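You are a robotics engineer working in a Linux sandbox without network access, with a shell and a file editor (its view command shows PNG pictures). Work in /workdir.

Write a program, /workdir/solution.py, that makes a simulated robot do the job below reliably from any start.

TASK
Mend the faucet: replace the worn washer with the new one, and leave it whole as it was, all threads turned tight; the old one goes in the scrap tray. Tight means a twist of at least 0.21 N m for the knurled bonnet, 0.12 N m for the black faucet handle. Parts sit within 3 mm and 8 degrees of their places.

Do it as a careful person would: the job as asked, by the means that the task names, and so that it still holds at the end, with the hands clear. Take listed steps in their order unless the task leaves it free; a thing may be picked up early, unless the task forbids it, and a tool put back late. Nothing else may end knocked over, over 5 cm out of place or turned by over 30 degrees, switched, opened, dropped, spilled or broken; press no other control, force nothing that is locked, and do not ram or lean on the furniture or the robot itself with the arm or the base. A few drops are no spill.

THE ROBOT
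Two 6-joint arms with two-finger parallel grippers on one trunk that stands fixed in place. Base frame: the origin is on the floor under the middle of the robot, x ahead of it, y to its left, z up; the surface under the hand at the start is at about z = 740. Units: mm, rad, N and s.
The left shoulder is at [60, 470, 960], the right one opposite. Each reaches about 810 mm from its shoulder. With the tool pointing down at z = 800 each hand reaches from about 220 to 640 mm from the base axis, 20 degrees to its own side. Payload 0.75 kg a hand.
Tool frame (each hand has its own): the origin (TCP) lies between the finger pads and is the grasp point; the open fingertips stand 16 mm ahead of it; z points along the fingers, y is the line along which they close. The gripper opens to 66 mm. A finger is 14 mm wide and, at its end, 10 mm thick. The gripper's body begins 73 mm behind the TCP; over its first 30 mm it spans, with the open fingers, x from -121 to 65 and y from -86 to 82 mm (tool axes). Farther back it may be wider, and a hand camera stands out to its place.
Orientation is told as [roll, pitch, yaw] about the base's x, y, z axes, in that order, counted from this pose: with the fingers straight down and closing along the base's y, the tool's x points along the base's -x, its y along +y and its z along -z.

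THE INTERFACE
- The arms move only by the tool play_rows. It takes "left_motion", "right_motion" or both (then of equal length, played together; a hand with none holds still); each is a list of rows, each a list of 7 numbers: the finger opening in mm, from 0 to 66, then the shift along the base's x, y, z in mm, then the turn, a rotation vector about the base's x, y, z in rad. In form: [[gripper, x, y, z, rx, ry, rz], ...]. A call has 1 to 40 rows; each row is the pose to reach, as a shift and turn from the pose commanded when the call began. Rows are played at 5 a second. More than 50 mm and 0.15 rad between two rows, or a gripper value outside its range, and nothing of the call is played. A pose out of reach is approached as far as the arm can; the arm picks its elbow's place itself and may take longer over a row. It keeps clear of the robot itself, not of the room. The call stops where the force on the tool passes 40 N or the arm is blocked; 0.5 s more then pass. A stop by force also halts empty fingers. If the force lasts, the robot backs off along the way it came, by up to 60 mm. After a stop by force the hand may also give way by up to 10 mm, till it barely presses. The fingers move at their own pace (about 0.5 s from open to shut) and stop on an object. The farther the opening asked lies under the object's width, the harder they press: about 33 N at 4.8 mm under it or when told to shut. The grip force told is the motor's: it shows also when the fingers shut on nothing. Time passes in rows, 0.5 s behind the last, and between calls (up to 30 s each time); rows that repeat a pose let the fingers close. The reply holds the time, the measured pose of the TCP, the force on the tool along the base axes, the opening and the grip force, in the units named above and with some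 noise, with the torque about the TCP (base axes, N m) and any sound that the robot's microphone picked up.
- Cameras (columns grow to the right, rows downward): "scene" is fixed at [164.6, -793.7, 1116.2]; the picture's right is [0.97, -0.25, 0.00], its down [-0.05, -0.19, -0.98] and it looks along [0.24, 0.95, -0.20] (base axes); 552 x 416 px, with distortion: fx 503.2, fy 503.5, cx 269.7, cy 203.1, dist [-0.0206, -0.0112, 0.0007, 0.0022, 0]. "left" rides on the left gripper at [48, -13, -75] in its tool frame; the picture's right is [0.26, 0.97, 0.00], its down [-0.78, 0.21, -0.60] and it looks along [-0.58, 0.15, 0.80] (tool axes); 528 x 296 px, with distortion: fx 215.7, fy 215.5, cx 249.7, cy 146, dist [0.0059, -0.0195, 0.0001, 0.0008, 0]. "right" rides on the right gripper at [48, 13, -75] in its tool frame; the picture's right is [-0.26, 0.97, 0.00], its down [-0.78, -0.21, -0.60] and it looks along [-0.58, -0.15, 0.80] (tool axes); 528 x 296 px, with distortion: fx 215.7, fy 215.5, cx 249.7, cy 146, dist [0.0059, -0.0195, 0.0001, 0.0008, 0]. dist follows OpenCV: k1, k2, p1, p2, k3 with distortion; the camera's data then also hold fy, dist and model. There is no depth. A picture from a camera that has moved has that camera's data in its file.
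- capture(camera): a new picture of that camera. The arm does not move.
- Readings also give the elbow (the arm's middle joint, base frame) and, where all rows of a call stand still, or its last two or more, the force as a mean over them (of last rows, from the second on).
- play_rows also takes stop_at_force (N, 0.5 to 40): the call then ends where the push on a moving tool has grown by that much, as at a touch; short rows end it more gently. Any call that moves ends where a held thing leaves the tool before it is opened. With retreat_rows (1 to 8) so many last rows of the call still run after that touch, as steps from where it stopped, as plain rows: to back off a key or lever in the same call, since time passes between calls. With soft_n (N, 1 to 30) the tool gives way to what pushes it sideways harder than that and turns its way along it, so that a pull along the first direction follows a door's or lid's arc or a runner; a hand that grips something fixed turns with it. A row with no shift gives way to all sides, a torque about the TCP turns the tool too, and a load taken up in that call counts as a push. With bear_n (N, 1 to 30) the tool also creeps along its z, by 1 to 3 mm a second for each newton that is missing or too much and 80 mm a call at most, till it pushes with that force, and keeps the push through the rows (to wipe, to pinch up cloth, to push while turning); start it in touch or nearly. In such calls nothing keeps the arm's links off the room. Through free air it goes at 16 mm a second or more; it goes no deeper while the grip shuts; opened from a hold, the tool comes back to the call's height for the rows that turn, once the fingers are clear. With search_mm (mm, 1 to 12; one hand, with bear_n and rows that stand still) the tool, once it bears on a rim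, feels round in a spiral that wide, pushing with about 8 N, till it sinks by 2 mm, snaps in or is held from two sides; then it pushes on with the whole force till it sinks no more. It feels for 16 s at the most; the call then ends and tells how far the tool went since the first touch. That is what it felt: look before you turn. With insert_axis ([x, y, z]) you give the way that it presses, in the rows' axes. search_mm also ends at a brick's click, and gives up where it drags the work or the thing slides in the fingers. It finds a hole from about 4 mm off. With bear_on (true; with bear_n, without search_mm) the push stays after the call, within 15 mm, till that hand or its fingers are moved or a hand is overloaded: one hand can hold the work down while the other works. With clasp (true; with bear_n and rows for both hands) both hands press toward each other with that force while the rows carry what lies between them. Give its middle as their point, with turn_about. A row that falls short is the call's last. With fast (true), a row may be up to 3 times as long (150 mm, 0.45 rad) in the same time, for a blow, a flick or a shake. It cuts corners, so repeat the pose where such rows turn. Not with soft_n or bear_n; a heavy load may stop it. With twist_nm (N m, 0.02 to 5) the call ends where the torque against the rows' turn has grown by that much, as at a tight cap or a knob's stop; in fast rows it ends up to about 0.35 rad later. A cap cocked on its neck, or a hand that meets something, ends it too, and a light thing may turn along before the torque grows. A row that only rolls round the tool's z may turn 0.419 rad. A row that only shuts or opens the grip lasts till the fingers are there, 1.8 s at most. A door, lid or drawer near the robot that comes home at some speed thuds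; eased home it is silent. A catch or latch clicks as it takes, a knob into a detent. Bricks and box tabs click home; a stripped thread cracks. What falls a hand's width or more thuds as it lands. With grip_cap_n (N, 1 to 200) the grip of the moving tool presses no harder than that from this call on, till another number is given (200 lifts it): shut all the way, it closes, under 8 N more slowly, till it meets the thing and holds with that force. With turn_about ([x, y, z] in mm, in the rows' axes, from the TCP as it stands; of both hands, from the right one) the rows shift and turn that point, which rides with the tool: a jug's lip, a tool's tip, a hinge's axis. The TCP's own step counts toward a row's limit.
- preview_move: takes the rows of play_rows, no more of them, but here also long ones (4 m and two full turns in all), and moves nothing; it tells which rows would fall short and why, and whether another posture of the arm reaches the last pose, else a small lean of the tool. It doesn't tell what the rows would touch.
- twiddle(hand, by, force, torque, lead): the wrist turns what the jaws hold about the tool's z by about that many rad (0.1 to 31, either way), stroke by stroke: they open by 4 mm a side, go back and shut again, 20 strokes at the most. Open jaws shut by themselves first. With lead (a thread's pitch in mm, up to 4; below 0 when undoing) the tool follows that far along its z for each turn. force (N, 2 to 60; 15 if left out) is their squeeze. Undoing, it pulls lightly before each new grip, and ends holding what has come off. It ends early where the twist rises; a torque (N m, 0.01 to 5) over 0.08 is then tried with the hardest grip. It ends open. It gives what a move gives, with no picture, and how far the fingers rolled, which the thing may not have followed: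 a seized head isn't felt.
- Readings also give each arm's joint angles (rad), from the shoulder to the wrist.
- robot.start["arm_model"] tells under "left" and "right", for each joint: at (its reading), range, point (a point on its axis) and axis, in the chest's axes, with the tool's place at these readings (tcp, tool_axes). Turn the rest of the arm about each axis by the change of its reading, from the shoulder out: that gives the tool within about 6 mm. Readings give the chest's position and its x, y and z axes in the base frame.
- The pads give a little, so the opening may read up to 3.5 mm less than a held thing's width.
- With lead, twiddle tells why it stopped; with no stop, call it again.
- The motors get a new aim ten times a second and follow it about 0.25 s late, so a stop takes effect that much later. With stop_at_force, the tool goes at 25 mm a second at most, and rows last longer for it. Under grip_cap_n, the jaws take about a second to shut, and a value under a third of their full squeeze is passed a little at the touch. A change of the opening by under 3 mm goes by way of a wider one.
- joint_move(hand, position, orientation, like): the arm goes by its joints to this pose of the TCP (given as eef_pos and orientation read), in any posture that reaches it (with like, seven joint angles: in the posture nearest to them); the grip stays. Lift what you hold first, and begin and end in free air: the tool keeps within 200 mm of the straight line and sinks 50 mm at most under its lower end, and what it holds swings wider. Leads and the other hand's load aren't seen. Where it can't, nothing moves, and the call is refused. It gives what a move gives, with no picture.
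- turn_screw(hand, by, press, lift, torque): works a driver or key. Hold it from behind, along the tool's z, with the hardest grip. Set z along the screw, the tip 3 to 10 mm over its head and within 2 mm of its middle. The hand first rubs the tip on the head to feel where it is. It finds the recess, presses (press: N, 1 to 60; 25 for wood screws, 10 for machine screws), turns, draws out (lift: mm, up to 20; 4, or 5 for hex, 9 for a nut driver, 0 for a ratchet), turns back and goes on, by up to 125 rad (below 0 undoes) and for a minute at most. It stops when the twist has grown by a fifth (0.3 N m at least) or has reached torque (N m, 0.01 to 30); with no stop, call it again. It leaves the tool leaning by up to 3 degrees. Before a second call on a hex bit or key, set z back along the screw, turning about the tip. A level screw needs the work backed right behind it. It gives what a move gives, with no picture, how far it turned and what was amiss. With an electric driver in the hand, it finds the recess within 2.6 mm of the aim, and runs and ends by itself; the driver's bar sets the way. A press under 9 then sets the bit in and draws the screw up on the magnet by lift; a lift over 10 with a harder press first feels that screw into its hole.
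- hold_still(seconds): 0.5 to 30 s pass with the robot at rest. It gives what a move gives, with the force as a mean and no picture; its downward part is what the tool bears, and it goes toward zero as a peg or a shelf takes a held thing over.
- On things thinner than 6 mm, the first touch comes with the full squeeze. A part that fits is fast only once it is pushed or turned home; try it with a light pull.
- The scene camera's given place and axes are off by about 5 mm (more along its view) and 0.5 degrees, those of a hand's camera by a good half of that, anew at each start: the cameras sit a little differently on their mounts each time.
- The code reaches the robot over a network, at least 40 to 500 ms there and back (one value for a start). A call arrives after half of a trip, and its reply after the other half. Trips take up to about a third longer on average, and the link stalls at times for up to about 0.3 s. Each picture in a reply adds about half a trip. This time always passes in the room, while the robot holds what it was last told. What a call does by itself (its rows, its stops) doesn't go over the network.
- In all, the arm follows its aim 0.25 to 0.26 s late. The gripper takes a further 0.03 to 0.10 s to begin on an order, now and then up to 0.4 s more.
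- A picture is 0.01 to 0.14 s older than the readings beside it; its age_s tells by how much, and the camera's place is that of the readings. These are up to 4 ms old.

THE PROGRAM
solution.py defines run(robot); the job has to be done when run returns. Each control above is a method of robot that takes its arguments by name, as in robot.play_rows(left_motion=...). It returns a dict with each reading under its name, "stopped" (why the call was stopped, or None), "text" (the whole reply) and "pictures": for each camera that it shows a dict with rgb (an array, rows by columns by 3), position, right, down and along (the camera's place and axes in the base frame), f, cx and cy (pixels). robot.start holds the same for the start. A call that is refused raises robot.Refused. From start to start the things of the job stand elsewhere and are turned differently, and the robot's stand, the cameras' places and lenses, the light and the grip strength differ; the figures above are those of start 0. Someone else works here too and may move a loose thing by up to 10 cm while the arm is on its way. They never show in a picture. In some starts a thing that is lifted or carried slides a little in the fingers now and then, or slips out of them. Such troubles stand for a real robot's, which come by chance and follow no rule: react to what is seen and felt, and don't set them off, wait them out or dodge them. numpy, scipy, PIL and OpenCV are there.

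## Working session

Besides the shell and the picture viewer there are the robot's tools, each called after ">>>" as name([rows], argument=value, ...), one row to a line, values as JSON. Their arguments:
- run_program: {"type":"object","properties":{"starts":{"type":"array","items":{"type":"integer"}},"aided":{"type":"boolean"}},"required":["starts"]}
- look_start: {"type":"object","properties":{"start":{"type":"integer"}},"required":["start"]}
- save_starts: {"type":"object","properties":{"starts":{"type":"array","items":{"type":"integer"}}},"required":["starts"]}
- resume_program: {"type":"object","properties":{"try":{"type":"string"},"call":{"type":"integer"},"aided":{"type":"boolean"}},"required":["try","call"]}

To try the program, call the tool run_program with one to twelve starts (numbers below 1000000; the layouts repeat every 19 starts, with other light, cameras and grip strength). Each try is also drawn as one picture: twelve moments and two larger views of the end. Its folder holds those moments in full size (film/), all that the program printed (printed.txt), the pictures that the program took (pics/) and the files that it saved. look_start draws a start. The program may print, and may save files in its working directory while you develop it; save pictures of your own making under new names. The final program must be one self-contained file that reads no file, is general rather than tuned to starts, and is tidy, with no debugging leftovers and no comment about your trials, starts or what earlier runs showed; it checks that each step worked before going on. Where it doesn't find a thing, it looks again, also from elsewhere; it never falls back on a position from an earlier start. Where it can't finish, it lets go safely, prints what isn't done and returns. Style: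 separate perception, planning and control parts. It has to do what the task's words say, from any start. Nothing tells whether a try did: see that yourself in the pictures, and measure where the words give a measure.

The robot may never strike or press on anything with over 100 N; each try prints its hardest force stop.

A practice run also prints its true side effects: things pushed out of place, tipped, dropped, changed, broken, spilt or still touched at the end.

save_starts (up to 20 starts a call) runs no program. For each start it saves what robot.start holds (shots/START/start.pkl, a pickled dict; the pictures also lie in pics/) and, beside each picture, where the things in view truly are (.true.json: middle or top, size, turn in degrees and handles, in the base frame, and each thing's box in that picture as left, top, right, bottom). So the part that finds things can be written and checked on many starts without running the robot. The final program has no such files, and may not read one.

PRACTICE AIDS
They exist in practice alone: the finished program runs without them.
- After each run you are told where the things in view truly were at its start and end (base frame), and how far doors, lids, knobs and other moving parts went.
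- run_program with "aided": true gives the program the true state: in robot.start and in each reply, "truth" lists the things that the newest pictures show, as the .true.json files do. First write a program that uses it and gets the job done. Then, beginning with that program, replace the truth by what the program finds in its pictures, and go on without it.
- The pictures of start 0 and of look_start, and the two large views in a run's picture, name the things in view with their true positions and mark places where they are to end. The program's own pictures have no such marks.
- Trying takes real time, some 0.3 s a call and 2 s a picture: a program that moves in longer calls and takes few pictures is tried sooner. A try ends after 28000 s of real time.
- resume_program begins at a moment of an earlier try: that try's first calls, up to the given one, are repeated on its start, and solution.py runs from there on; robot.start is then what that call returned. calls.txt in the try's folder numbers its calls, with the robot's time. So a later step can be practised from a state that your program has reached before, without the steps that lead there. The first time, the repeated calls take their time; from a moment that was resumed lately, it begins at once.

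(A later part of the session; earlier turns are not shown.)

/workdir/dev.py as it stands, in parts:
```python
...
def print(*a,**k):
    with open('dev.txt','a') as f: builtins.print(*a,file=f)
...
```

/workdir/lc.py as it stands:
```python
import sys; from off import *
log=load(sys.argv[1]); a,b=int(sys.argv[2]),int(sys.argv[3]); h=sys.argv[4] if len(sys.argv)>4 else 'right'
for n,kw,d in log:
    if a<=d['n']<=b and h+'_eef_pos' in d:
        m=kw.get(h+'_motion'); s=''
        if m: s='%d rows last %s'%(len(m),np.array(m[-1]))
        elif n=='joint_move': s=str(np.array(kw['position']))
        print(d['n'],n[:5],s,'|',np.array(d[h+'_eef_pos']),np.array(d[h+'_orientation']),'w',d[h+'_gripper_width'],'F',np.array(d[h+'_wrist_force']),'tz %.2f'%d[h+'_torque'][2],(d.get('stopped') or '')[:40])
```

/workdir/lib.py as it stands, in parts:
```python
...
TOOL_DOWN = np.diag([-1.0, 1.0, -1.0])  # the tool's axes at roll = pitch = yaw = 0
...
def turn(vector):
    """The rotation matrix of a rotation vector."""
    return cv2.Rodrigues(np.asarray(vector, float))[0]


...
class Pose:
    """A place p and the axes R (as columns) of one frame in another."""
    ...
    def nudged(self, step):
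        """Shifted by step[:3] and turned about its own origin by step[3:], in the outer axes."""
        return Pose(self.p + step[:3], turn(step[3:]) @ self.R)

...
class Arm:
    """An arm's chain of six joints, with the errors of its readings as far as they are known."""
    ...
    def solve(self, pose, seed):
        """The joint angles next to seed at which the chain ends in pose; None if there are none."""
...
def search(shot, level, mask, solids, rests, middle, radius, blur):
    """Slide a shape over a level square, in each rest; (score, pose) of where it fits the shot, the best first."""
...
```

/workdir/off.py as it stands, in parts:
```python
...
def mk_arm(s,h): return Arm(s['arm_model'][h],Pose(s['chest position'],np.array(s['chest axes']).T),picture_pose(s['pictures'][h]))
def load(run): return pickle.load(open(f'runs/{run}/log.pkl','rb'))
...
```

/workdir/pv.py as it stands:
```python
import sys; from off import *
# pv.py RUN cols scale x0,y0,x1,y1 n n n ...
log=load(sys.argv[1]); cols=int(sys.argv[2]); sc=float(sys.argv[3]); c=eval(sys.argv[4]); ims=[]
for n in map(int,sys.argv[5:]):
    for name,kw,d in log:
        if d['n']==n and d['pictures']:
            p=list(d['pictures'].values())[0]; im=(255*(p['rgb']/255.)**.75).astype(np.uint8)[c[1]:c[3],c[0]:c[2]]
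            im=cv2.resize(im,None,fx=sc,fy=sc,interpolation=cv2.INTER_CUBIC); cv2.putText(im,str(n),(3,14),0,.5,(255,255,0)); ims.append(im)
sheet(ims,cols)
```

>>> run_program(starts=[172,164,165,158,168,156,157,161,169,171,187,174], aided=true)

```text
start 172: the program ran to its end; ended at 1370 s after 490 calls; force stops 0; side effects: none; picture: runs/029_start172/film.png
truly, at the start (base frame, mm): new washer middle [358.0, 221.0, 756.0], turned -102.0 degrees; knurled bonnet middle [400.0, 40.0, 854.0], turned -90.0 degrees; black faucet handle middle [400.0, 40.0, 917.0], turned -90.0 degrees; scrap top [335.0, 91.0, 744.0], turned -91.0 degrees; scrap tray middle [335.0, 91.0, 751.0], turned -91.0 degrees; washer block middle [358.0, 221.0, 749.0], turned -102.0 degrees; blue relief valve middle [370.0, 430.0, 754.0], turned 90.0 degrees
truly, at the end (base frame, mm): knurled bonnet middle [400.0, 40.0, 854.0], turned -97.0 degrees; black faucet handle middle [400.0, 40.0, 917.0], turned -85.0 degrees; worn washer middle [340.0, 87.0, 748.0], turned -18.0 degrees; scrap top [335.0, 91.0, 744.0], turned -91.0 degrees; yellow pressure knob middle [260.0, 445.0, 747.0], turned 90.0 degrees; teal tap handle middle [260.0, 530.0, 767.0], turned 90.0 degrees; blue relief valve middle [370.0, 430.0, 754.0], turned 90.0 degrees; valve rest middle [370.0, 430.0, 745.0], turned -90.0 degrees; keg lid middle [370.0, 520.0, 749.0], turned 90.0 degrees; washer block middle [359.0, 221.0, 749.0], turned -102.0 degrees; grey gas regulator middle [485.0, 435.0, 772.0], turned -90.0 degrees; black beer tap middle [474.0, 520.0, 772.0], turned -90.0 degrees; scrap tray middle [335.0, 91.0, 751.0], turned -91.0 degrees
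Trouble: the worn washer is not as it was seen. | The faucet is mended.

start 164: the program ran to its end; ended at 1241 s after 474 calls; force stops 0; side effects: none; picture: runs/029_start164/film.png
truly, at the start (base frame, mm): new washer middle [475.0, 111.0, 756.0], turned -69.0 degrees; knurled bonnet middle [400.0, -10.0, 854.0], turned -90.0 degrees; black faucet handle middle [400.0, -10.0, 917.0], turned -90.0 degrees; scrap top [350.0, -2.0, 747.0], turned -175.0 degrees; scrap tray middle [350.0, -2.0, 754.0], turned -175.0 degrees; washer block middle [475.0, 111.0, 749.0], turned -69.0 degrees
truly, at the end (base frame, mm): new washer middle [399.0, -10.0, 856.0], turned -111.0 degrees; knurled bonnet middle [400.0, -10.0, 854.0], turned -110.0 degrees; black faucet handle middle [400.0, -10.0, 917.0], turned -52.0 degrees; worn washer middle [352.0, -5.0, 751.0], turned 158.0 degrees; scrap top [350.0, -1.0, 747.0], turned -175.0 degrees; teal tap handle middle [260.0, 480.0, 767.0], turned 90.0 degrees; yellow pressure knob middle [260.0, 395.0, 747.0], turned 90.0 degrees; grey gas regulator middle [485.0, 385.0, 772.0], turned -90.0 degrees; mini keg middle [400.0, 650.0, 843.0], turned -90.0 degrees
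The faucet is mended.

start 165: the program ran to its end; ended at 1537 s after 532 calls; force stops 0; side effects: none; picture: runs/029_start165/film.png
truly, at the start (base frame, mm): new washer middle [440.0, 132.0, 756.0], turned -84.0 degrees; knurled bonnet middle [450.0, -60.0, 854.0], turned -90.0 degrees; black faucet handle middle [450.0, -60.0, 917.0], turned -90.0 degrees; scrap top [349.0, -7.0, 744.0], turned -157.0 degrees; scrap tray middle [349.0, -7.0, 751.0], turned -157.0 degrees; washer block middle [440.0, 132.0, 749.0], turned -84.0 degrees; yellow pressure knob middle [310.0, 345.0, 747.0], turned 90.0 degrees; blue relief valve middle [420.0, 330.0, 754.0], turned 90.0 degrees; valve rest middle [420.0, 330.0, 745.0], turned -90.0 degrees
truly, at the end (base frame, mm): new washer middle [450.0, -60.0, 856.0], turned -26.0 degrees; knurled bonnet middle [450.0, -60.0, 854.0], turned -74.0 degrees; black faucet handle middle [450.0, -60.0, 917.0], turned -92.0 degrees; worn washer middle [346.0, -6.0, 748.0], turned 154.0 degrees; scrap top [349.0, -7.0, 744.0], turned -157.0 degrees; teal tap handle middle [310.0, 430.0, 767.0], turned 90.0 degrees; yellow pressure knob middle [310.0, 345.0, 747.0], turned 90.0 degrees; blue relief valve middle [420.0, 330.0, 754.0], turned 90.0 degrees; keg lid middle [420.0, 420.0, 749.0], turned 90.0 degrees; valve rest middle [420.0, 330.0, 745.0], turned -90.0 degrees; mini keg middle [450.0, 600.0, 843.0], turned -90.0 degrees; grey gas regulator middle [535.0, 335.0, 772.0], turned -90.0 degrees; black beer tap middle [524.0, 420.0, 772.0], turned -90.0 degrees
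Trouble: the worn washer is not as it was seen. | Trouble: the worn washer is not as it was seen. | Trouble: the worn washer is not as it was seen. | Trouble: the worn washer is not as it was seen. | Trouble: the worn washer is not as it was seen. | The faucet is mended.

start 158: the program ran to its end; ended at 719 s after 295 calls; force stops 0; side effects: none; picture: runs/029_start158/film.png
truly, at the start (base frame, mm): new washer middle [455.0, 77.0, 756.0], turned -70.0 degrees; knurled bonnet middle [500.0, -110.0, 854.0], turned -90.0 degrees; black faucet handle middle [500.0, -110.0, 917.0], turned -90.0 degrees; scrap top [394.0, -103.0, 744.0], turned 90.0 degrees; washer block middle [455.0, 77.0, 749.0], turned -70.0 degrees; scrap tray middle [394.0, -103.0, 751.0], turned 90.0 degrees; yellow pressure knob middle [360.0, 295.0, 747.0], turned 90.0 degrees; blue relief valve middle [470.0, 280.0, 754.0], turned 90.0 degrees
truly, at the end (base frame, mm): new washer middle [448.0, 77.0, 756.0], turned 47.0 degrees; knurled bonnet middle [346.0, -240.0, 750.0], turned -70.0 degrees; black faucet handle middle [458.0, -239.0, 777.0], turned -102.0 degrees; worn washer middle [396.0, -108.0, 748.0], turned -49.0 degrees; scrap top [394.0, -103.0, 744.0], turned 90.0 degrees; yellow pressure knob middle [360.0, 295.0, 747.0], turned 90.0 degrees; keg lid middle [470.0, 370.0, 749.0], turned 90.0 degrees; blue relief valve middle [470.0, 280.0, 754.0], turned 90.0 degrees; valve rest middle [470.0, 280.0, 745.0], turned -90.0 degrees
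Trouble: the new washer has slipped out of the fingers. | Trouble: the new washer does not get down to the table. | Trouble: the new washer does not get down to the table. | Trouble: the new washer does not get down to the table. | Trouble: the new washer does not get down to the table. | Trouble: the new washer does not get down to the table. | Not done: putting the new washer in; screwing the bonnet on tight; screwing the handle on tight.

start 168: the program ran to its end; ended at 1353 s after 494 calls; force stops 0; side effects: none; picture: runs/029_start168/film.png
truly, at the start (base frame, mm): new washer middle [356.0, 172.0, 756.0], turned -96.0 degrees; knurled bonnet middle [400.0, -10.0, 854.0], turned -90.0 degrees; black faucet handle middle [400.0, -10.0, 917.0], turned -90.0 degrees; scrap top [346.0, -37.0, 747.0], turned 17.0 degrees; scrap tray middle [345.0, -37.0, 754.0], turned 17.0 degrees; washer block middle [356.0, 172.0, 749.0], turned -96.0 degrees; blue relief valve middle [370.0, 380.0, 754.0], turned 90.0 degrees
truly, at the end (base frame, mm): new washer middle [400.0, -10.0, 856.0], turned 151.0 degrees; knurled bonnet middle [400.0, -10.0, 854.0], turned -90.0 degrees; black faucet handle middle [400.0, -10.0, 917.0], turned -133.0 degrees; worn washer middle [348.0, -37.0, 751.0], turned 162.0 degrees; scrap top [346.0, -37.0, 747.0], turned 17.0 degrees; teal tap handle middle [260.0, 480.0, 767.0], turned 90.0 degrees; yellow pressure knob middle [260.0, 395.0, 747.0], turned 90.0 degrees; blue relief valve middle [370.0, 380.0, 754.0], turned 90.0 degrees; valve rest middle [370.0, 380.0, 745.0], turned -90.0 degrees; keg lid middle [370.0, 470.0, 749.0], turned 90.0 degrees; grey gas regulator middle [485.0, 385.0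, 772.0], turned -90.0 degrees; washer block middle [357.0, 171.0, 749.0], turned -96.0 degrees; mini keg middle [400.0, 650.0, 843.0], turned -90.0 degrees
Trouble: the worn washer is not as it was seen. | Trouble: the worn washer is not as it was seen. | Trouble: the worn washer is not as it was seen. | Trouble: the worn washer is not as it was seen. | The faucet is mended.

start 156: the program ran to its end; ended at 973 s after 343 calls; force stops 0; side effects: none; picture: runs/029_start156/film.png
truly, at the start (base frame, mm): new washer middle [418.0, 58.0, 756.0], turned -68.0 degrees; knurled bonnet middle [450.0, -110.0, 854.0], turned -90.0 degrees; black faucet handle middle [450.0, -110.0, 917.0], turned -90.0 degrees; scrap top [391.0, -97.0, 747.0], turned -150.0 degrees; scrap tray middle [391.0, -97.0, 754.0], turned -150.0 degrees; washer block middle [418.0, 58.0, 749.0], turned -68.0 degrees; yellow pressure knob middle [310.0, 295.0, 747.0], turned 90.0 degrees; blue relief valve middle [420.0, 280.0, 754.0], turned 90.0 degrees; valve rest middle [420.0, 280.0, 745.0], turned -90.0 degrees; teal tap handle middle [310.0, 380.0, 767.0], turned 90.0 degrees
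truly, at the end (base frame, mm): new washer middle [450.0, -110.0, 856.0], turned -81.0 degrees; knurled bonnet middle [450.0, -110.0, 854.0], turned -52.0 degrees; black faucet handle middle [450.0, -110.0, 917.0], turned -69.0 degrees; worn washer middle [417.0, -106.0, 752.0], turned -83.0 degrees; scrap top [391.0, -97.0, 747.0], turned -150.0 degrees; teal tap handle middle [310.0, 380.0, 767.0], turned 90.0 degrees; yellow pressure knob middle [310.0, 295.0, 747.0], turned 90.0 degrees; keg lid middle [420.0, 370.0, 749.0], turned 90.0 degrees; blue relief valve middle [420.0, 280.0, 754.0], turned 90.0 degrees; valve rest middle [420.0, 280.0, 745.0], turned -90.0 degrees; mini keg middle [450.0, 550.0, 843.0], turned -90.0 degrees; black beer tap middle [524.0, 370.0, 772.0], turned -90.0 degrees; grey gas regulator middle [535.0, 285.0, 772.0], turned -90.0 degrees
The faucet is mended.

start 157: the program ran to its end; ended at 915 s after 334 calls; force stops 0; side effects: none; picture: runs/029_start157/film.png
truly, at the start (base frame, mm): new washer middle [330.0, -78.0, 756.0], turned -109.0 degrees; knurled bonnet middle [400.0, -110.0, 854.0], turned -90.0 degrees; black faucet handle middle [400.0, -110.0, 917.0], turned -90.0 degrees; scrap top [433.0, -303.0, 744.0], turned -61.0 degrees; mini keg middle [400.0, 550.0, 843.0], turned -90.0 degrees; teal tap handle middle [260.0, 380.0, 767.0], turned 90.0 degrees; keg lid middle [370.0, 370.0, 749.0], turned 90.0 degrees; black beer tap middle [474.0, 370.0, 772.0], turned -90.0 degrees; yellow pressure knob middle [260.0, 295.0, 747.0], turned 90.0 degrees; blue relief valve middle [370.0, 280.0, 754.0], turned 90.0 degrees
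truly, at the end (base frame, mm): new washer middle [400.0, -110.0, 856.0], turned 172.0 degrees; knurled bonnet middle [400.0, -110.0, 854.0], turned -99.0 degrees; black faucet handle middle [400.0, -110.0, 917.0], turned 19.0 degrees; scrap top [433.0, -303.0, 744.0], turned -61.0 degrees; teal tap handle middle [260.0, 380.0, 767.0], turned 90.0 degrees; yellow pressure knob middle [260.0, 295.0, 747.0], turned 90.0 degrees; keg lid middle [370.0, 370.0, 749.0], turned 90.0 degrees; blue relief valve middle [370.0, 280.0, 754.0], turned 90.0 degrees; mini keg middle [400.0, 550.0, 843.0], turned -90.0 degrees; valve rest middle [370.0, 280.0, 745.0], turned -90.0 degrees; scrap tray middle [433.0, -303.0, 751.0], turned -61.0 degrees; black beer tap middle [474.0, 370.0, 772.0], turned -90.0 degrees; grey gas regulator middle [485.0, 285.0, 772.0], turned -90.0 degrees
The faucet is mended.

start 161: the program ran to its end; ended at 743 s after 248 calls; force stops 0; side effects: none; picture: runs/029_start161/film.png
truly, at the start (base frame, mm): new washer middle [503.0, 69.0, 756.0], turned -77.0 degrees; knurled bonnet middle [450.0, -60.0, 854.0], turned -90.0 degrees; black faucet handle middle [450.0, -60.0, 917.0], turned -90.0 degrees; scrap top [511.0, -236.0, 744.0], turned -64.0 degrees; scrap tray middle [511.0, -236.0, 751.0], turned -64.0 degrees; washer block middle [503.0, 69.0, 749.0], turned -77.0 degrees; yellow pressure knob middle [310.0, 345.0, 747.0], turned 90.0 degrees
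truly, at the end (base frame, mm): new washer middle [503.0, 69.0, 756.0], turned -77.0 degrees; knurled bonnet middle [389.0, -246.0, 750.0], turned -63.0 degrees; black faucet handle middle [367.0, -147.0, 777.0], turned -22.0 degrees; worn washer middle [276.0, -198.0, 744.0], turned -158.0 degrees; teal tap handle middle [310.0, 430.0, 767.0], turned 90.0 degrees; yellow pressure knob middle [310.0, 345.0, 747.0], turned 90.0 degrees; keg lid middle [420.0, 420.0, 749.0], turned 90.0 degrees; valve rest middle [420.0, 330.0, 745.0], turned -90.0 degrees; mini keg middle [450.0, 600.0, 843.0], turned -90.0 degrees; grey gas regulator middle [535.0, 335.0, 772.0], turned -90.0 degrees; scrap tray middle [511.0, -236.0, 751.0], turned -64.0 degrees
Trouble: the tray does not stay where it is seen. | Trouble: the tray does not stay where it is seen. | Trouble: the tray does not stay where it is seen. | Trouble: the tray does not stay where it is seen. | Trouble: the tray does not stay where it is seen. | Trouble: the tray does not stay where it is seen. | Not done: putting the worn washer in the tray; putting the new washer in; screwing the bonnet on tight; screwing the handle on tight.

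start 169: the program ran to its end; ended at 1043 s after 343 calls; force stops 0; side effects: none; picture: runs/029_start169/film.png
truly, at the start (base frame, mm): new washer middle [353.0, 33.0, 756.0], turned -51.0 degrees; knurled bonnet middle [400.0, -60.0, 854.0], turned -90.0 degrees; black faucet handle middle [400.0, -60.0, 917.0], turned -90.0 degrees; scrap top [407.0, -130.0, 748.0], turned -168.0 degrees; washer block middle [353.0, 33.0, 749.0], turned -51.0 degrees; scrap tray middle [407.0, -130.0, 755.0], turned -168.0 degrees
truly, at the end (base frame, mm): new washer middle [401.0, -59.0, 856.0], turned -107.0 degrees; knurled bonnet middle [400.0, -60.0, 854.0], turned -102.0 degrees; black faucet handle middle [400.0, -60.0, 917.0], turned -91.0 degrees; worn washer middle [423.0, -123.0, 753.0], turned 1.0 degrees; scrap top [407.0, -130.0, 748.0], turned -168.0 degrees; teal tap handle middle [260.0, 430.0, 767.0], turned 90.0 degrees; yellow pressure knob middle [260.0, 345.0, 747.0], turned 90.0 degrees; blue relief valve middle [370.0, 330.0, 754.0], turned 90.0 degrees; keg lid middle [370.0, 420.0, 749.0], turned 90.0 degrees; valve rest middle [370.0, 330.0, 745.0], turned -90.0 degrees; mini keg middle [400.0, 600.0, 843.0], turned -90.0 degrees; grey gas regulator middle [485.0, 335.0, 772.0], turned -90.0 degrees; scrap tray middle [407.0, -130.0, 755.0], turned -168.0 degrees
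The faucet is mended.

start 171: the program ran to its end; ended at 445 s after 169 calls; force stops 2, the hardest at 50 N; side effects: none; picture: runs/029_start171/film.png
truly, at the start (base frame, mm): new washer middle [317.0, 173.0, 756.0], turned -67.0 degrees; knurled bonnet middle [400.0, -10.0, 854.0], turned -90.0 degrees; black faucet handle middle [400.0, -10.0, 917.0], turned -90.0 degrees; scrap top [375.0, -119.0, 744.0], turned -60.0 degrees; washer block middle [317.0, 173.0, 749.0], turned -67.0 degrees; scrap tray middle [375.0, -119.0, 751.0], turned -60.0 degrees
truly, at the end (base frame, mm): new washer middle [317.0, 173.0, 756.0], turned -67.0 degrees; knurled bonnet middle [400.0, -10.0, 854.0], turned -90.0 degrees; black faucet handle middle [400.0, -10.0, 919.0], turned -2.0 degrees; scrap top [375.0, -119.0, 744.0], turned -60.0 degrees; teal tap handle middle [260.0, 480.0, 767.0], turned 90.0 degrees; yellow pressure knob middle [260.0, 395.0, 747.0], turned 90.0 degrees; valve rest middle [370.0, 380.0, 745.0], turned -90.0 degrees; keg lid middle [370.0, 470.0, 749.0], turned 90.0 degrees; grey gas regulator middle [485.0, 385.0, 772.0], turned -90.0 degrees; washer block middle [317.0, 173.0, 749.0], turned -67.0 degrees; black beer tap middle [474.0, 470.0, 772.0], turned -90.0 degrees; mini keg middle [400.0, 650.0, 843.0], turned -90.0 degrees; scrap tray middle [375.0, -119.0, 751.0], turned -60.0 degrees
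Trouble: something is in the left hand's way. | Trouble: something is in the left hand's way. | Trouble: there is no free way for the hand. | Trouble: the left hand has been stopped on its way. | Trouble: something is in the left hand's way. | Trouble: something is in the left hand's way. | Not done: taking the handle off; taking the bonnet off; putting the worn washer in the tray; putting the new washer in; screwing the bonnet on tight; screwing the handle on tight.

start 187: the program ran to its end; ended at 454 s after 176 calls; force stops 0; side effects: none; picture: runs/029_start187/film.png
truly, at the start (base frame, mm): new washer middle [356.0, 172.0, 756.0], turned -96.0 degrees; knurled bonnet middle [400.0, -10.0, 854.0], turned -90.0 degrees; black faucet handle middle [400.0, -10.0, 917.0], turned -90.0 degrees; scrap top [346.0, -37.0, 747.0], turned 17.0 degrees; scrap tray middle [346.0, -37.0, 754.0], turned 17.0 degrees; washer block middle [356.0, 172.0, 749.0], turned -96.0 degrees; blue relief valve middle [370.0, 380.0, 754.0], turned 90.0 degrees; yellow pressure knob middle [260.0, 395.0, 747.0], turned 90.0 degrees
truly, at the end (base frame, mm): new washer middle [356.0, 172.0, 756.0], turned -96.0 degrees; knurled bonnet middle [400.0, -10.0, 854.0], turned -90.0 degrees; black faucet handle middle [400.0, -10.0, 917.0], turned -90.0 degrees; scrap top [346.0, -37.0, 747.0], turned 17.0 degrees; yellow pressure knob middle [260.0, 395.0, 747.0], turned 90.0 degrees; blue relief valve middle [370.0, 380.0, 754.0], turned 90.0 degrees; valve rest middle [370.0, 380.0, 745.0], turned -90.0 degrees; grey gas regulator middle [485.0, 385.0, 772.0], turned -90.0 degrees; washer block middle [356.0, 172.0, 749.0], turned -96.0 degrees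; mini keg middle [400.0, 650.0, 843.0], turned -90.0 degrees
Trouble: something is in the left hand's way. | Trouble: something is in the left hand's way. | Trouble: something is in the left hand's way. | Trouble: something is in the left hand's way. | Trouble: something is in the left hand's way. | Trouble: something is in the left hand's way. | Not done: taking the handle off; taking the bonnet off; putting the worn washer in the tray; putting the new washer in; screwing the bonnet on tight; screwing the handle on tight.

start 174: the program ran to its end; ended at 904 s after 342 calls; force stops 0; side effects: none; picture: runs/029_start174/film.png
truly, at the start (base frame, mm): new washer middle [528.0, 21.0, 756.0], turned -98.0 degrees; knurled bonnet middle [500.0, -160.0, 854.0], turned -90.0 degrees; black faucet handle middle [500.0, -160.0, 917.0], turned -90.0 degrees; scrap top [498.0, -288.0, 744.0], turned -120.0 degrees; mini keg middle [500.0, 500.0, 843.0], turned -90.0 degrees; teal tap handle middle [360.0, 330.0, 767.0], turned 90.0 degrees; keg lid middle [470.0, 320.0, 749.0], turned 90.0 degrees; scrap tray middle [498.0, -288.0, 751.0], turned -120.0 degrees; black beer tap middle [574.0, 320.0, 772.0], turned -90.0 degrees; yellow pressure knob middle [360.0, 245.0, 747.0], turned 90.0 degrees; lid gasket middle [360.0, 690.0, 743.0], turned -90.0 degrees; blue relief valve middle [470.0, 230.0, 754.0], turned 90.0 degrees; valve rest middle [470.0, 230.0, 745.0], turned -90.0 degrees; grey gas regulator middle [585.0, 235.0, 772.0], turned -90.0 degrees
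truly, at the end (base frame, mm): new washer middle [500.0, -160.0, 856.0], turned -109.0 degrees; knurled bonnet middle [500.0, -160.0, 854.0], turned -100.0 degrees; black faucet handle middle [500.0, -160.0, 917.0], turned -83.0 degrees; worn washer middle [495.0, -288.0, 748.0], turned -148.0 degrees; scrap top [498.0, -288.0, 744.0], turned -120.0 degrees; teal tap handle middle [360.0, 330.0, 767.0], turned 90.0 degrees; yellow pressure knob middle [360.0, 245.0, 747.0], turned 90.0 degrees; mini keg middle [500.0, 500.0, 843.0], turned -90.0 degrees; keg lid middle [470.0, 320.0, 749.0], turned 90.0 degrees; blue relief valve middle [470.0, 230.0, 754.0], turned 90.0 degrees; valve rest middle [470.0, 230.0, 745.0], turned -90.0 degrees; scrap tray middle [498.0, -288.0, 751.0], turned -120.0 degrees
The faucet is mended.
```

```bash
cd /workdir; grep -n -A75 "fetch(new washer)" runs/029_start158/dev.txt | cut -c1-210 | head -95
```

```text
92:#189 fetch(new washer)
93- #189 lay_aside(right)
94- #190 find(new washer)
95-  #192 spot(() new washer <[ 498.8 -111.3  740.4] t[0. 0.]> [453.46  75.51 756.12] 130 [ 0. -0.  1.]) -> body<[453.6  76.  756.1] t[-0. -0.]> score 0.76
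96-  #192 spot(() washer block <[ 498.8 -111.3  740.4] t[0. 0.]> [453.62  75.96 756.08] 50) -> body<[454.   75.7 739.6] t[-0.  0.]> score 0.60
97- #192 pick(right new washer)
98-  #193 grasp lean 0.40
99-  #195 spot(() new washer <[ 498.8 -111.3  740.4] t[0. 0.]> [453.62  75.96 756.08] 45 [0. 0. 1.]) -> body<[453.6  75.8 756. ] t[-0. -0.]> score 0.84
100-  #195 spot(() washer block <[ 498.8 -111.3  740.4] t[0. 0.]> [453.59  75.8  755.95] 50) -> body<[453.8  77.4 738.5] t[-0.  0.]> score 0.57
101-  #202 sink(right <[450.4  71.3 757.4] t[13.  18.1]>) -> 11.59 at<[452.8  75.2 772.8] t[13.5 18.7]> w41.7 f0 F[-15.0, -21.2, 2.4]
102--- 205 play_rows {} stopped= stopped in row 7 (right hand): the held thing left the tool; the commanded pose is now the measured one | stopped in row 7 (right hand): the held thing left the tool; the comman
103-  #206 !! pick the new washer has slipped out of the fingers
104- #206 !! fetch the new washer has slipped out of the fingers
105-Trouble: the new washer has slipped out of the fingers.
106-#206 back_off()
107:#208 fetch(new washer)
108- #208 lay_aside(right)
109- #208 find(new washer)
110-  #210 spot(() new washer <[ 498.8 -111.3  740.4] t[0. 0.]> [453.3   75.05 744.37] 130 [0. 0. 1.]) -> body<[446.2  85.8 756.5] t[-0.  0.]> score 0.78
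111-  #210 spot(() washer block <[ 498.8 -111.3  740.4] t[0. 0.]> [446.22  85.8  756.47] 50) -> body<[453.8  76.2 739.9] t[-0. -0.]> score 0.58
112- #210 pick(left new washer)
113-  #212 grasp lean 0.00
114-  #214 spot(() new washer <[ 498.8 -111.3  740.4] t[0. 0.]> [446.22  85.8  756.47] 45 [0. 0. 1.]) -> body<[446.2  81.9 757.2] t[-0.  0.]> score 0.83
115-  #214 spot(() washer block <[ 498.8 -111.3  740.4] t[0. 0.]> [446.17  81.9  757.21] 50) -> body<[454.1  75.2 741.8] t[-0.  0.]> score 0.62
116-  #220 sink(left <[446.2  81.9 756.9] t[0. 0.]>) -> 12.52 at<[448.7  79.3 771. ] t[ 0.3 -0.2]> w42.0 f0 F[-7.7, 9.0, -1.4]
117-  #224 spot_held(new washer <[ 4.6  0.  14.1] t[-0.8  0. ]>) -> held<[ 6.8  0.1 10.3] t[21.2 -0.5]> sup 0.22
118- #224 lay_aside(right)
119-  #224 free_place(new washer right)
120-   #226 is_bare(<[ 498.8 -111.3  740.4] t[0. 0.]> [323.61  18.42 740.37] 35 0.30) -> True 
121-  #226  free_place -> [323.61  18.42 740.37] 
122-  #226 set_down(left [323.61  18.42 740.37])
123-   #228 spot_held(new washer <[ 6.8  0.1 10.3] t[21.2 -0.5]>) -> held<[6.7 0.2 9.6] t[21.3 -0.9]> sup 0.22
124-   #228 is_bare(<[ 498.8 -111.3  740.4] t[0. 0.]> [323.61  18.42 740.37] 30 0) -> True 
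125-   #234 sink(left <[331.9  23.6 740.8] t[-17.6 -12. ]>) -> 17.76 at<[334.3  21.9 759. ] t[-17.5 -12.4]> w18.7 f34 F[-6.7, 7.8, -0.5]
126-   #234 !! set_down the new washer does not get down to the table
127-  #234 !! lay_aside the new washer does not get down to the table
128- #234 !! fetch the new washer does not get down to the table
129-Trouble: the new washer does not get down to the table.
130-#234 back_off()
131:#235 fetch(new washer)
132- #235 lay_aside(right)
133-  #235 free_place(new washer right)
134-   #237 is_bare(<[ 498.8 -111.3  740.4] t[0. 0.]> [363.59  28.48 740.37] 35 0.30) -> True 
135-  #237  free_place -> [363.59  28.48 740.37] 
136-  #237 set_down(left [363.59  28.48 740.37])
137-   #239 spot_held(new washer <[6.7 0.2 9.6] t[21.3 -0.9]>) -> held<[ 7.5 -0.3  9.5] t[21.2 -0.8]> sup 0.22
138-   #239 is_bare(<[ 498.8 -111.3  740.4] t[0. 0.]> [363.59  28.48 740.37] 30 0) -> True 
139-   #244 sink(left <[373.7  31.3 740.5] t[-20.4  -5.7]>) -> 18.58 at<[375.4  30.1 759. ] t[-20.2  -6.1]> w19.5 f33 F[3.0, -2.9, 0.7]
140-   #244 !! set_down the new washer does not get down to the table
141-  #244 !! lay_aside the new washer does not get down to the table
142- #244 !! fetch the new washer does not get down to the table
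143-Trouble: the new washer does not get down to the table.
144-#244 back_off()
145:#245 fetch(new washer)
146- #245 lay_aside(right)
147-  #245 free_place(new washer right)
148-   #247 is_bare(<[ 498.8 -111.3  740.4] t[0. 0.]> [403.58  38.54 740.37] 35 0.30) -> True 
149-  #247  free_place -> [403.58  38.54 740.37] 
150-  #247 set_down(left [403.58  38.54 740.37])
151-   #249 spot_held(new washer <[ 7.5 -0.3  9.5] t[21.2 -0.8]>) -> held<[ 7.3 -0.4  9.2] t[21.2 -0.7]> sup 0.22
152-   #249 is_bare(<[ 498.8 -111.3  740.4] t[0. 0.]> [403.58  38.54 740.37] 30 0) -> True 
153-   #254 sink(left <[411.   45.6 740.2] t[-15.7 -14.3]>) -> 18.84 at<[412.   43.9 759.1] t[-15.5 -14.7]> w19.5 f33 F[6.1, -4.7, -3.5]
154-   #254 !! set_down the new washer does not get down to the table
155-  #254 !! lay_aside the new washer does not get down to the table
156- #254 !! fetch the new washer does not get down to the table
157-Trouble: the new washer does not get down to the table.
158-#254 back_off()
159:#255 fetch(new washer)
160- #255 lay_aside(right)
161-  #255 free_place(new washer right)
162-   #257 is_bare(<[ 498.8 -111.3  740.4] t[0. 0.]> [343.53  68.45 740.37] 35 0.30) -> True 
163-  #257  free_place -> [343.53  68.45 740.37] 
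164-  #257 set_down(left [343.53  68.45 740.37])
165-   #259 spot_held(new washer <[ 7.3 -0.4  9.2] t[21.2 -0.7]>) -> held<[ 7.3 -0.3  9.9] t[21.5 -0.8]> sup 0.22
166-   #259 is_bare(<[ 498.8 -111.3  740.4] t[0. 0.]> [343.53  68.45 740.37] 30 0) -> True 
167-   #264 sink(left <[352.7  63.3 740.8] t[-18.7  10.7]>) -> 17.98 at<[353.1  62.4 758.7] t[-18.5  10.6]> w19.5 f33 F[1.6, -2.6, -0.3]
168-   #264 !! set_down the new washer does not get down to the table
169-  #264 !! lay_aside the new washer does not get down to the table
170- #264 !! fetch the new washer does not get down to the table
171-Trouble: the new washer does not get down to the table.
172-#264 back_off()
173:#265 fetch(new washer)
174- #265 lay_aside(right)
175-  #265 free_place(new washer right)
176-   #267 is_bare(<[ 498.8 -111.3  740.4] t[0. 0.]> [323.67 -21.58 740.37] 35 0.30) -> True 
177-  #267  free_place -> [323.67 -21.58 740.37] 
178-  #267 set_down(left [323.67 -21.58 740.37])
179-   #269 spot_held(new washer <[ 7.3 -0.3  9.9] t[21.5 -0.8]>) -> held<[ 6.5 -0.2 10.7] t[21.3 -1.2]> sup 0.22
180-   #269 is_bare(<[ 498.8 -111.3  740.4] t[0. 0.]> [323.67 -21.58 740.37] 30 0) -> True 
181-   #274 sink(left <[325.8 -11.9 741.9] t[ -4.1 -20.9]>) -> 16.88 at<[326.9 -13.3 759. ] t[ -4.2 -21.4]> w18.6 f33 F[-1.5, 1.3, 0.1]
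182-   #274 !! set_down the new washer does not get down to the table
183-  #274 !! lay_aside the new washer does not get down to the table
184- #274 !! fetch the new washer does not get down to the table
185-Trouble: the new washer does not get down to the table.
186-#274 back_off()
```

```bash
cd /workdir && python pv.py 029_start158 3 2.5 150,20,360,200 195 210 214 224 228 239; python - <<'EOF'
from off import *
log=load('029_start158')
for n,kw,d in log:
    if 195<=d['n']<=240 or d['n']>285:
        for t in d.get('truth') or []:
            if t['name']=='new washer' and d['pictures']: print(d['n'],t['centre'],t['tilt'])
EOF
python lc.py 029_start158 196 206 | cut -c1-220
```

```text
195 [455.0, 77.0, 756.0] 0
210 [445.0, 85.0, 759.0] 20
214 [445.0, 85.0, 759.0] 20
224 [446.0, 85.0, 800.0] 20
226 [300.0, 46.0, 880.0] 19
228 [325.0, 20.0, 781.0] 8
237 [337.0, 56.0, 876.0] 22
239 [363.0, 30.0, 781.0] 17
287 [443.0, 81.0, 779.0] 7
196 play_ 10 rows last [ 42.5    7.    11.06 -29.18   0.    -0.    -0.  ] | [451.2  70.9 779.6] [ 0.01 -0.42  0.93] w 41.7 F [6.8 9.3 0.7] tz 0.03 
197 play_ 4 rows last [42.5  -0.62 -0.09 -0.06 -0.    0.    0.  ] | [450.1  69.9 779. ] [ 0.01 -0.41  0.93] w 41.7 F [-12.3 -17.3   0.2] tz 0.01 
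198 play_ 4 rows last [42.5   1.57  2.83 -4.06  0.   -0.   -0.  ] | [452.9  74.2 776.3] [ 0.02 -0.42  0.93] w 41.7 F [ 9.  11.7 -0.2] tz 0.01 
199 play_ 4 rows last [42.5   0.07  0.08 -4.   -0.   -0.   -0.  ] | [452.3  74.6 772. ] [ 0.02 -0.41  0.93] w 41.7 F [-0.7 -1.1  0.7] tz -0.02 
200 play_ 4 rows last [42.5   0.07  0.08 -4.   -0.   -0.   -0.  ] | [453.5  76.3 771.7] [ 0.02 -0.43  0.93] w 41.7 F [ 0.  -0.5  2.4] tz -0.01 
201 play_ 4 rows last [42.5   0.04  0.05 -2.37 -0.   -0.   -0.  ] | [453.4  76.2 771.6] [ 0.02 -0.43  0.93] w 41.7 F [-2.8 -4.4  4.7] tz 0.04 
202 play_ 4 rows last [42.5   1.68  2.78  7.04  0.01 -0.01 -0.  ] | [454.   77.1 775.4] [ 0.02 -0.43  0.93] w 41.7 F [-15.  -21.2   2.4] tz 0.03 
203 play_ 8 rows last [0. 0. 0. 0. 0. 0. 0.] | [455.2  78.1 775.5] [ 0.02 -0.44  0.93] w 19.7 F [-7.  -9.   1.8] tz 0.03 
204 play_ 2 rows last [0. 0. 0. 0. 0. 0. 0.] | [455.   78.  775.5] [ 0.02 -0.43  0.93] w 18.9 F [-6.4 -8.4  2.2] tz 0.01 
205 play_ 9 rows last [ 0.    0.78  0.94 43.96  0.01 -0.   -0.  ] | [454.8  77.9 807.9] [ 0.02 -0.43  0.93] w 0.3 F [-5.3 -6.7  3.8] tz -0.01 stopped in row 7 (right hand): the held 
206 joint [457.    82.6  825.02] | [454.6  77.7 807.5] [ 0.02 -0.43  0.93] w 0.3 F [-3.1 -6.1 -0.4] tz 0.03 
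```

View /workdir/v/m.png

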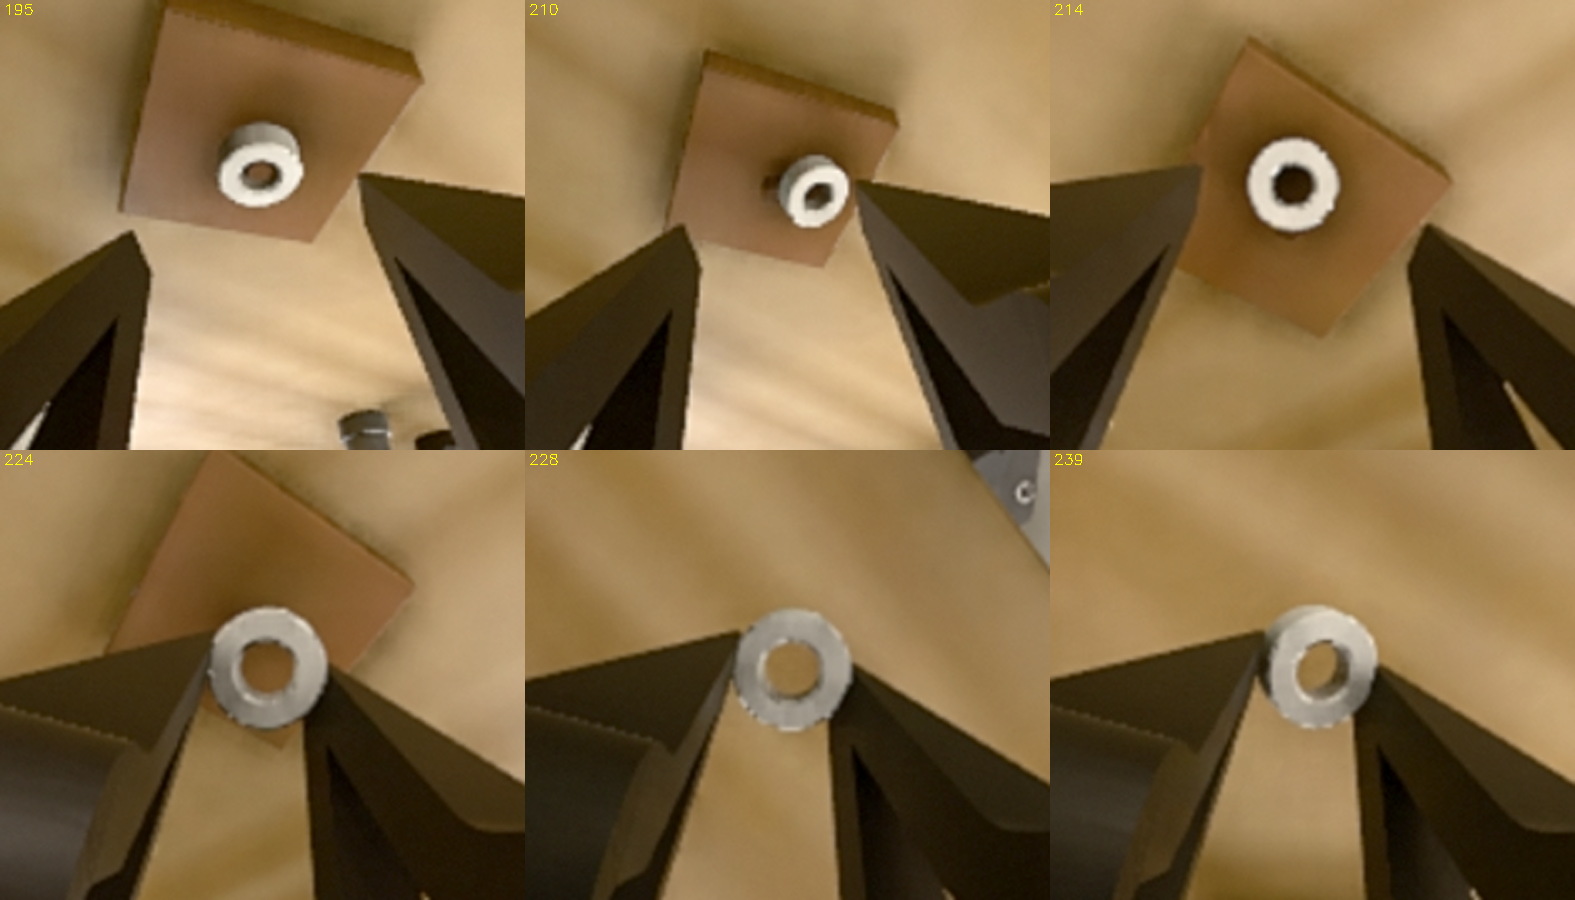

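```bash
cd /workdir && cat > t78.py <<'EOF'
import re,glob,numpy as np
rows=[]
for f in sorted(glob.glob('runs/02[0-9]_start*/dev.txt'))+sorted(glob.glob('runs/03[0-9]_start*/dev.txt')):
    ctx=None
    for l in open(f):
        m=re.search(r'#\d+ (pick|set_down|slip_over|drop_in_tray)\((.*)',l)
        if m: ctx=m[1]+(' '+m[2].split(' ',1)[1].strip(')\n') if m[1]=='pick' else '')
        m=re.search(r'#(\d+) sink\((\w+) <\[(.*?)\] t\[(.*?)\].*-> (\S+) at<\[(.*?)\]',l)
        if m:
            g=np.array(m[3].split(),float); a=np.array(m[6].split(),float); sh=np.array([60,470 if m[2]=='left' else -470])
            rows.append((ctx,f[5:17],int(m[1]),float(m[5]),a[2]-g[2]-float(m[5]),np.linalg.norm(a[:2]-sh),np.linalg.norm(np.array(m[4].split(),float)),np.linalg.norm(a[:2]-g[:2])))
for c in sorted({r[0] for r in rows}):
    R=[r for r in rows if r[0]==c]; d=np.array([r[4] for r in R])
    print(c,len(R),'rise pct',np.percentile(d,[0,25,50,75,90,100]).round(1))
    print('   ',[(r[1],r[2],round(r[3],1),round(r[4],1),int(r[5]),int(r[6])) for r in sorted(R,key=lambda r:-r[4])[:8] if r[4]>1.5])
EOF
python t78.py
```

```text
drop_in_tray 51 rise pct [-0.1 -0.   0.   0.   0.   0.4]
    []
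pick bonnet 70 rise pct [-0.1 -0.   0.   0.   0.1  0.3]
    []
pick handle 59 rise pct [-0.1 -0.   0.   0.   0.1  0.1]
    []
pick new washer 74 rise pct [-2.   0.1  0.2  0.6  1.6  4.5]
    [('027_start139', 166, 11.1, np.float64(4.5), 672, 22), ('027_start132', 154, 11.7, np.float64(4.5), 628, 11), ('029_start158', 202, 11.6, np.float64(3.8), 671, 22), ('020_start56/', 167, 11.0, np.float64(2.9), 624, 11), ('020_start42/', 179, 11.4, np.float64(1.9), 641, 16), ('021_start70/', 207, 0.1, np.float64(1.7), 598, 5), ('028_start160', 171, 9.8, np.float64(1.6), 541, 0), ('029_start158', 220, 12.5, np.float64(1.6), 551, 0)]
pick worn washer 15 rise pct [-0.2 -0.   0.   0.1  0.5  0.9]
    []
set_down 148 rise pct [-0.2  0.1  0.2  0.3  0.4  2.2]
    [('029_start172', 255, 13.0, np.float64(2.2), 554, 0)]
slip_over 199 rise pct [-1.5  0.   0.1  0.3  1.9  4.5]
    [('027_start139', 315, 15.0, np.float64(4.5), 570, 0), ('028_start151', 329, 5.0, np.float64(3.5), 570, 0), ('020_start31/', 399, 39.2, np.float64(3.4), 583, 0), ('028_start141', 197, 26.6, np.float64(3.1), 564, 1), ('029_start172', 351, 34.2, np.float64(3.0), 546, 1), ('020_start46/', 199, 3.1, np.float64(2.9), 570, 2), ('027_start133', 349, 3.8, np.float64(2.8), 573, 0), ('028_start141', 237, 35.0, np.float64(2.7), 570, 1)]
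```

```bash
cd /workdir && cat > t79.py <<'EOF'
import sys; from off import *
run,a,b=sys.argv[1],int(sys.argv[2]),int(sys.argv[3]); h=sys.argv[4] if len(sys.argv)>4 else 'right'
log=load(run); arm=mk_arm(log[0][2],h); aim=None; u=None
def rp(d):
    r,p,y=d[h+'_orientation']; return Pose(d[h+'_eef_pos'],turn(y*Z)@turn(p*Y)@turn(r*X)@TOOL_DOWN)
for n,kw,d in log:
    if h+'_eef_pos' not in d: continue
    told=np.array(d[h+'_joint angles'])[Arm.JOINTS]; rows=[]
    if n=='joint_move' and kw['hand']==h:
        r,p,y=kw['orientation']; aim=Pose(kw['position'],turn(y*Z)@turn(p*Y)@turn(r*X)@TOOL_DOWN); rows=[aim]
    elif kw.get(h+'_motion'):
        rows=[aim.nudged(np.array(m[1:])) for m in kw[h+'_motion']]; aim=rows[-1]
    if a<=d['n']<=b and rows:
        q=arm.solve(rp(d),told); U=[arm.solve(r,told) for r in rows[-2:]]
        print(d['n'],'q',(q[:5]*1e3).round(),'q-u drag',((q-U[0])[:5]*1e3).round() if U[0] is not None else None,'q-u end',((q-U[-1])[:5]*1e3).round() if U[-1] is not None else None,'z %.1f'%d[h+'_eef_pos'][2])
EOF
python t79.py 029_start158 193 205; echo; python t79.py 027_start132 148 157;  echo; python t79.py 027_start139 160 169
```

```text
193 q [ 948.  815. 1089.   15.  842.] q-u drag [ 0. 22.  6.  3.  7.] q-u end [ 0. 22.  6.  3.  7.] z 839.9
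194 q [ 939. 1002.  838.   18.  889.] q-u drag [-1.  7. 13.  2.  3.] q-u end [-2. 22.  6.  4.  6.] z 808.3
196 q [ 941. 1121.  701.   13.  903.] q-u drag [-3.  9.  8.  0.  3.] q-u end [-2. 23.  1. -1.  6.] z 779.6
197 q [ 942. 1120.  703.   13.  909.] q-u drag [-1. 21.  7. -7.  3.] q-u end [-1. 21.  7. -6.  5.] z 779.0
198 q [ 942. 1152.  650.   15.  923.] q-u drag [-2. 13. -3. -5.  9.] q-u end [ -2.  27. -10.  -3.  11.] z 776.3
199 q [ 942. 1162.  645.   17.  921.] q-u drag [ -2.  15. -22.  -3.  18.] q-u end [ -1.  30. -15.  -1.  15.] z 772.0
200 q [ 942. 1162.  649.   17.  903.] q-u drag [  0.  38. -17.  -3.   7.] q-u end [ -1.  23. -10.  -1.   4.] z 771.7
201 q [ 942. 1163.  646.   17.  907.] q-u drag [  0.   5. -19.  -1.  14.] q-u end [ -1.  20. -12.  -1.  12.] z 771.6
202 q [ 942. 1161.  638.   17.  914.] q-u drag [-1. 20. -3. -1. 12.] q-u end [-1. 20. -3. -1. 12.] z 775.4
203 q [ 942. 1164.  634.   14.  908.] q-u drag [-1. 23. -7. -4.  6.] q-u end [-1. 23. -7. -4.  6.] z 775.5
204 q [ 942. 1165.  632.   16.  912.] q-u drag [-1. 23. -9. -2. 10.] q-u end [-1. 23. -9. -2. 10.] z 775.5
205 q [ 942. 1118.  615.   15.  978.] q-u drag [-1. 49. 11. -2. -7.] q-u end [-1. 35.  4. -2. -4.] z 807.9

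148 q [ 989. 1080.  753.  -53. 1106.] q-u drag [ 2.  4. 19.  1.  2.] q-u end [-0. 17. 11.  4. -1.] z 776.1
149 q [ 989. 1083.  744.  -51. 1122.] q-u drag [ 1. 20.  3. -2. 10.] q-u end [ 1. 20.  3.  1. 12.] z 776.6
150 q [ 989. 1097.  725.  -56. 1117.] q-u drag [-3.  7.  9.  5.  9.] q-u end [-1. 20.  1.  2.  8.] z 774.5
151 q [ 990. 1106.  725.  -59. 1110.] q-u drag [-2. 10. -8.  2.  9.] q-u end [ 0. 22.  0. -1.  8.] z 768.9
152 q [ 989. 1106.  731.  -56. 1099.] q-u drag [-3.  3. -2. -0.  5.] q-u end [-1. 16.  6.  2.  4.] z 766.9
153 q [ 990. 1109.  726.  -59. 1098.] q-u drag [-2. -0. -7.  2. 11.] q-u end [ 0. 12.  1. -0. 10.] z 766.8
154 q [ 990. 1112.  705.  -57. 1111.] q-u drag [ 1. 20. -8.  2. 17.] q-u end [ 1. 20. -8.  2. 17.] z 771.2
155 q [ 990. 1111.  710.  -58. 1101.] q-u drag [ 1. 18. -4.  1.  7.] q-u end [ 1. 18. -4.  1.  7.] z 771.1
156 q [ 990. 1068.  681.  -61. 1174.] q-u drag [ 1. 43. 15. -2. -4.] q-u end [ 1. 30.  7. -2. -3.] z 804.9

161 q [ 944. 1124.  695.   18.  910.] q-u drag [ 5.  6. 16.  1. -3.] q-u end [ 4. 21.  5.  0.  6.] z 779.2
162 q [ 943. 1122.  693.   11.  920.] q-u drag [ 1. 16. 10.  6. -0.] q-u end [ 1. 16. 10.  5.  8.] z 780.6
163 q [ 943. 1152.  664.   11.  911.] q-u drag [ 5. 11. 23. -6.  1.] q-u end [ 3. 26. 13. -5. -6.] z 771.8
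164 q [ 941. 1155.  661.   13.  897.] q-u drag [ 4. -1. 22. -4.  2.] q-u end [ 2. 14. 11. -3. -5.] z 771.8
165 q [ 942. 1157.  660.   12.  895.] q-u drag [  2.  -6.  11.  -6. -11.] q-u end [ 2. 10. 11. -4. -4.] z 771.7
166 q [ 940. 1156.  648.   16.  902.] q-u drag [ 0. 17.  1.  6. 11.] q-u end [ 0. 17.  1.  6. 11.] z 776.2
167 q [ 939. 1157.  646.   16.  904.] q-u drag [-0. 18. -2.  6. 12.] q-u end [-0. 18. -2.  6. 12.] z 776.2
168 q [ 938. 1107.  638.   20.  969.] q-u drag [  1.  43.  32.   5. -15.] q-u end [ 1. 28. 21.  5. -8.] z 807.2
```

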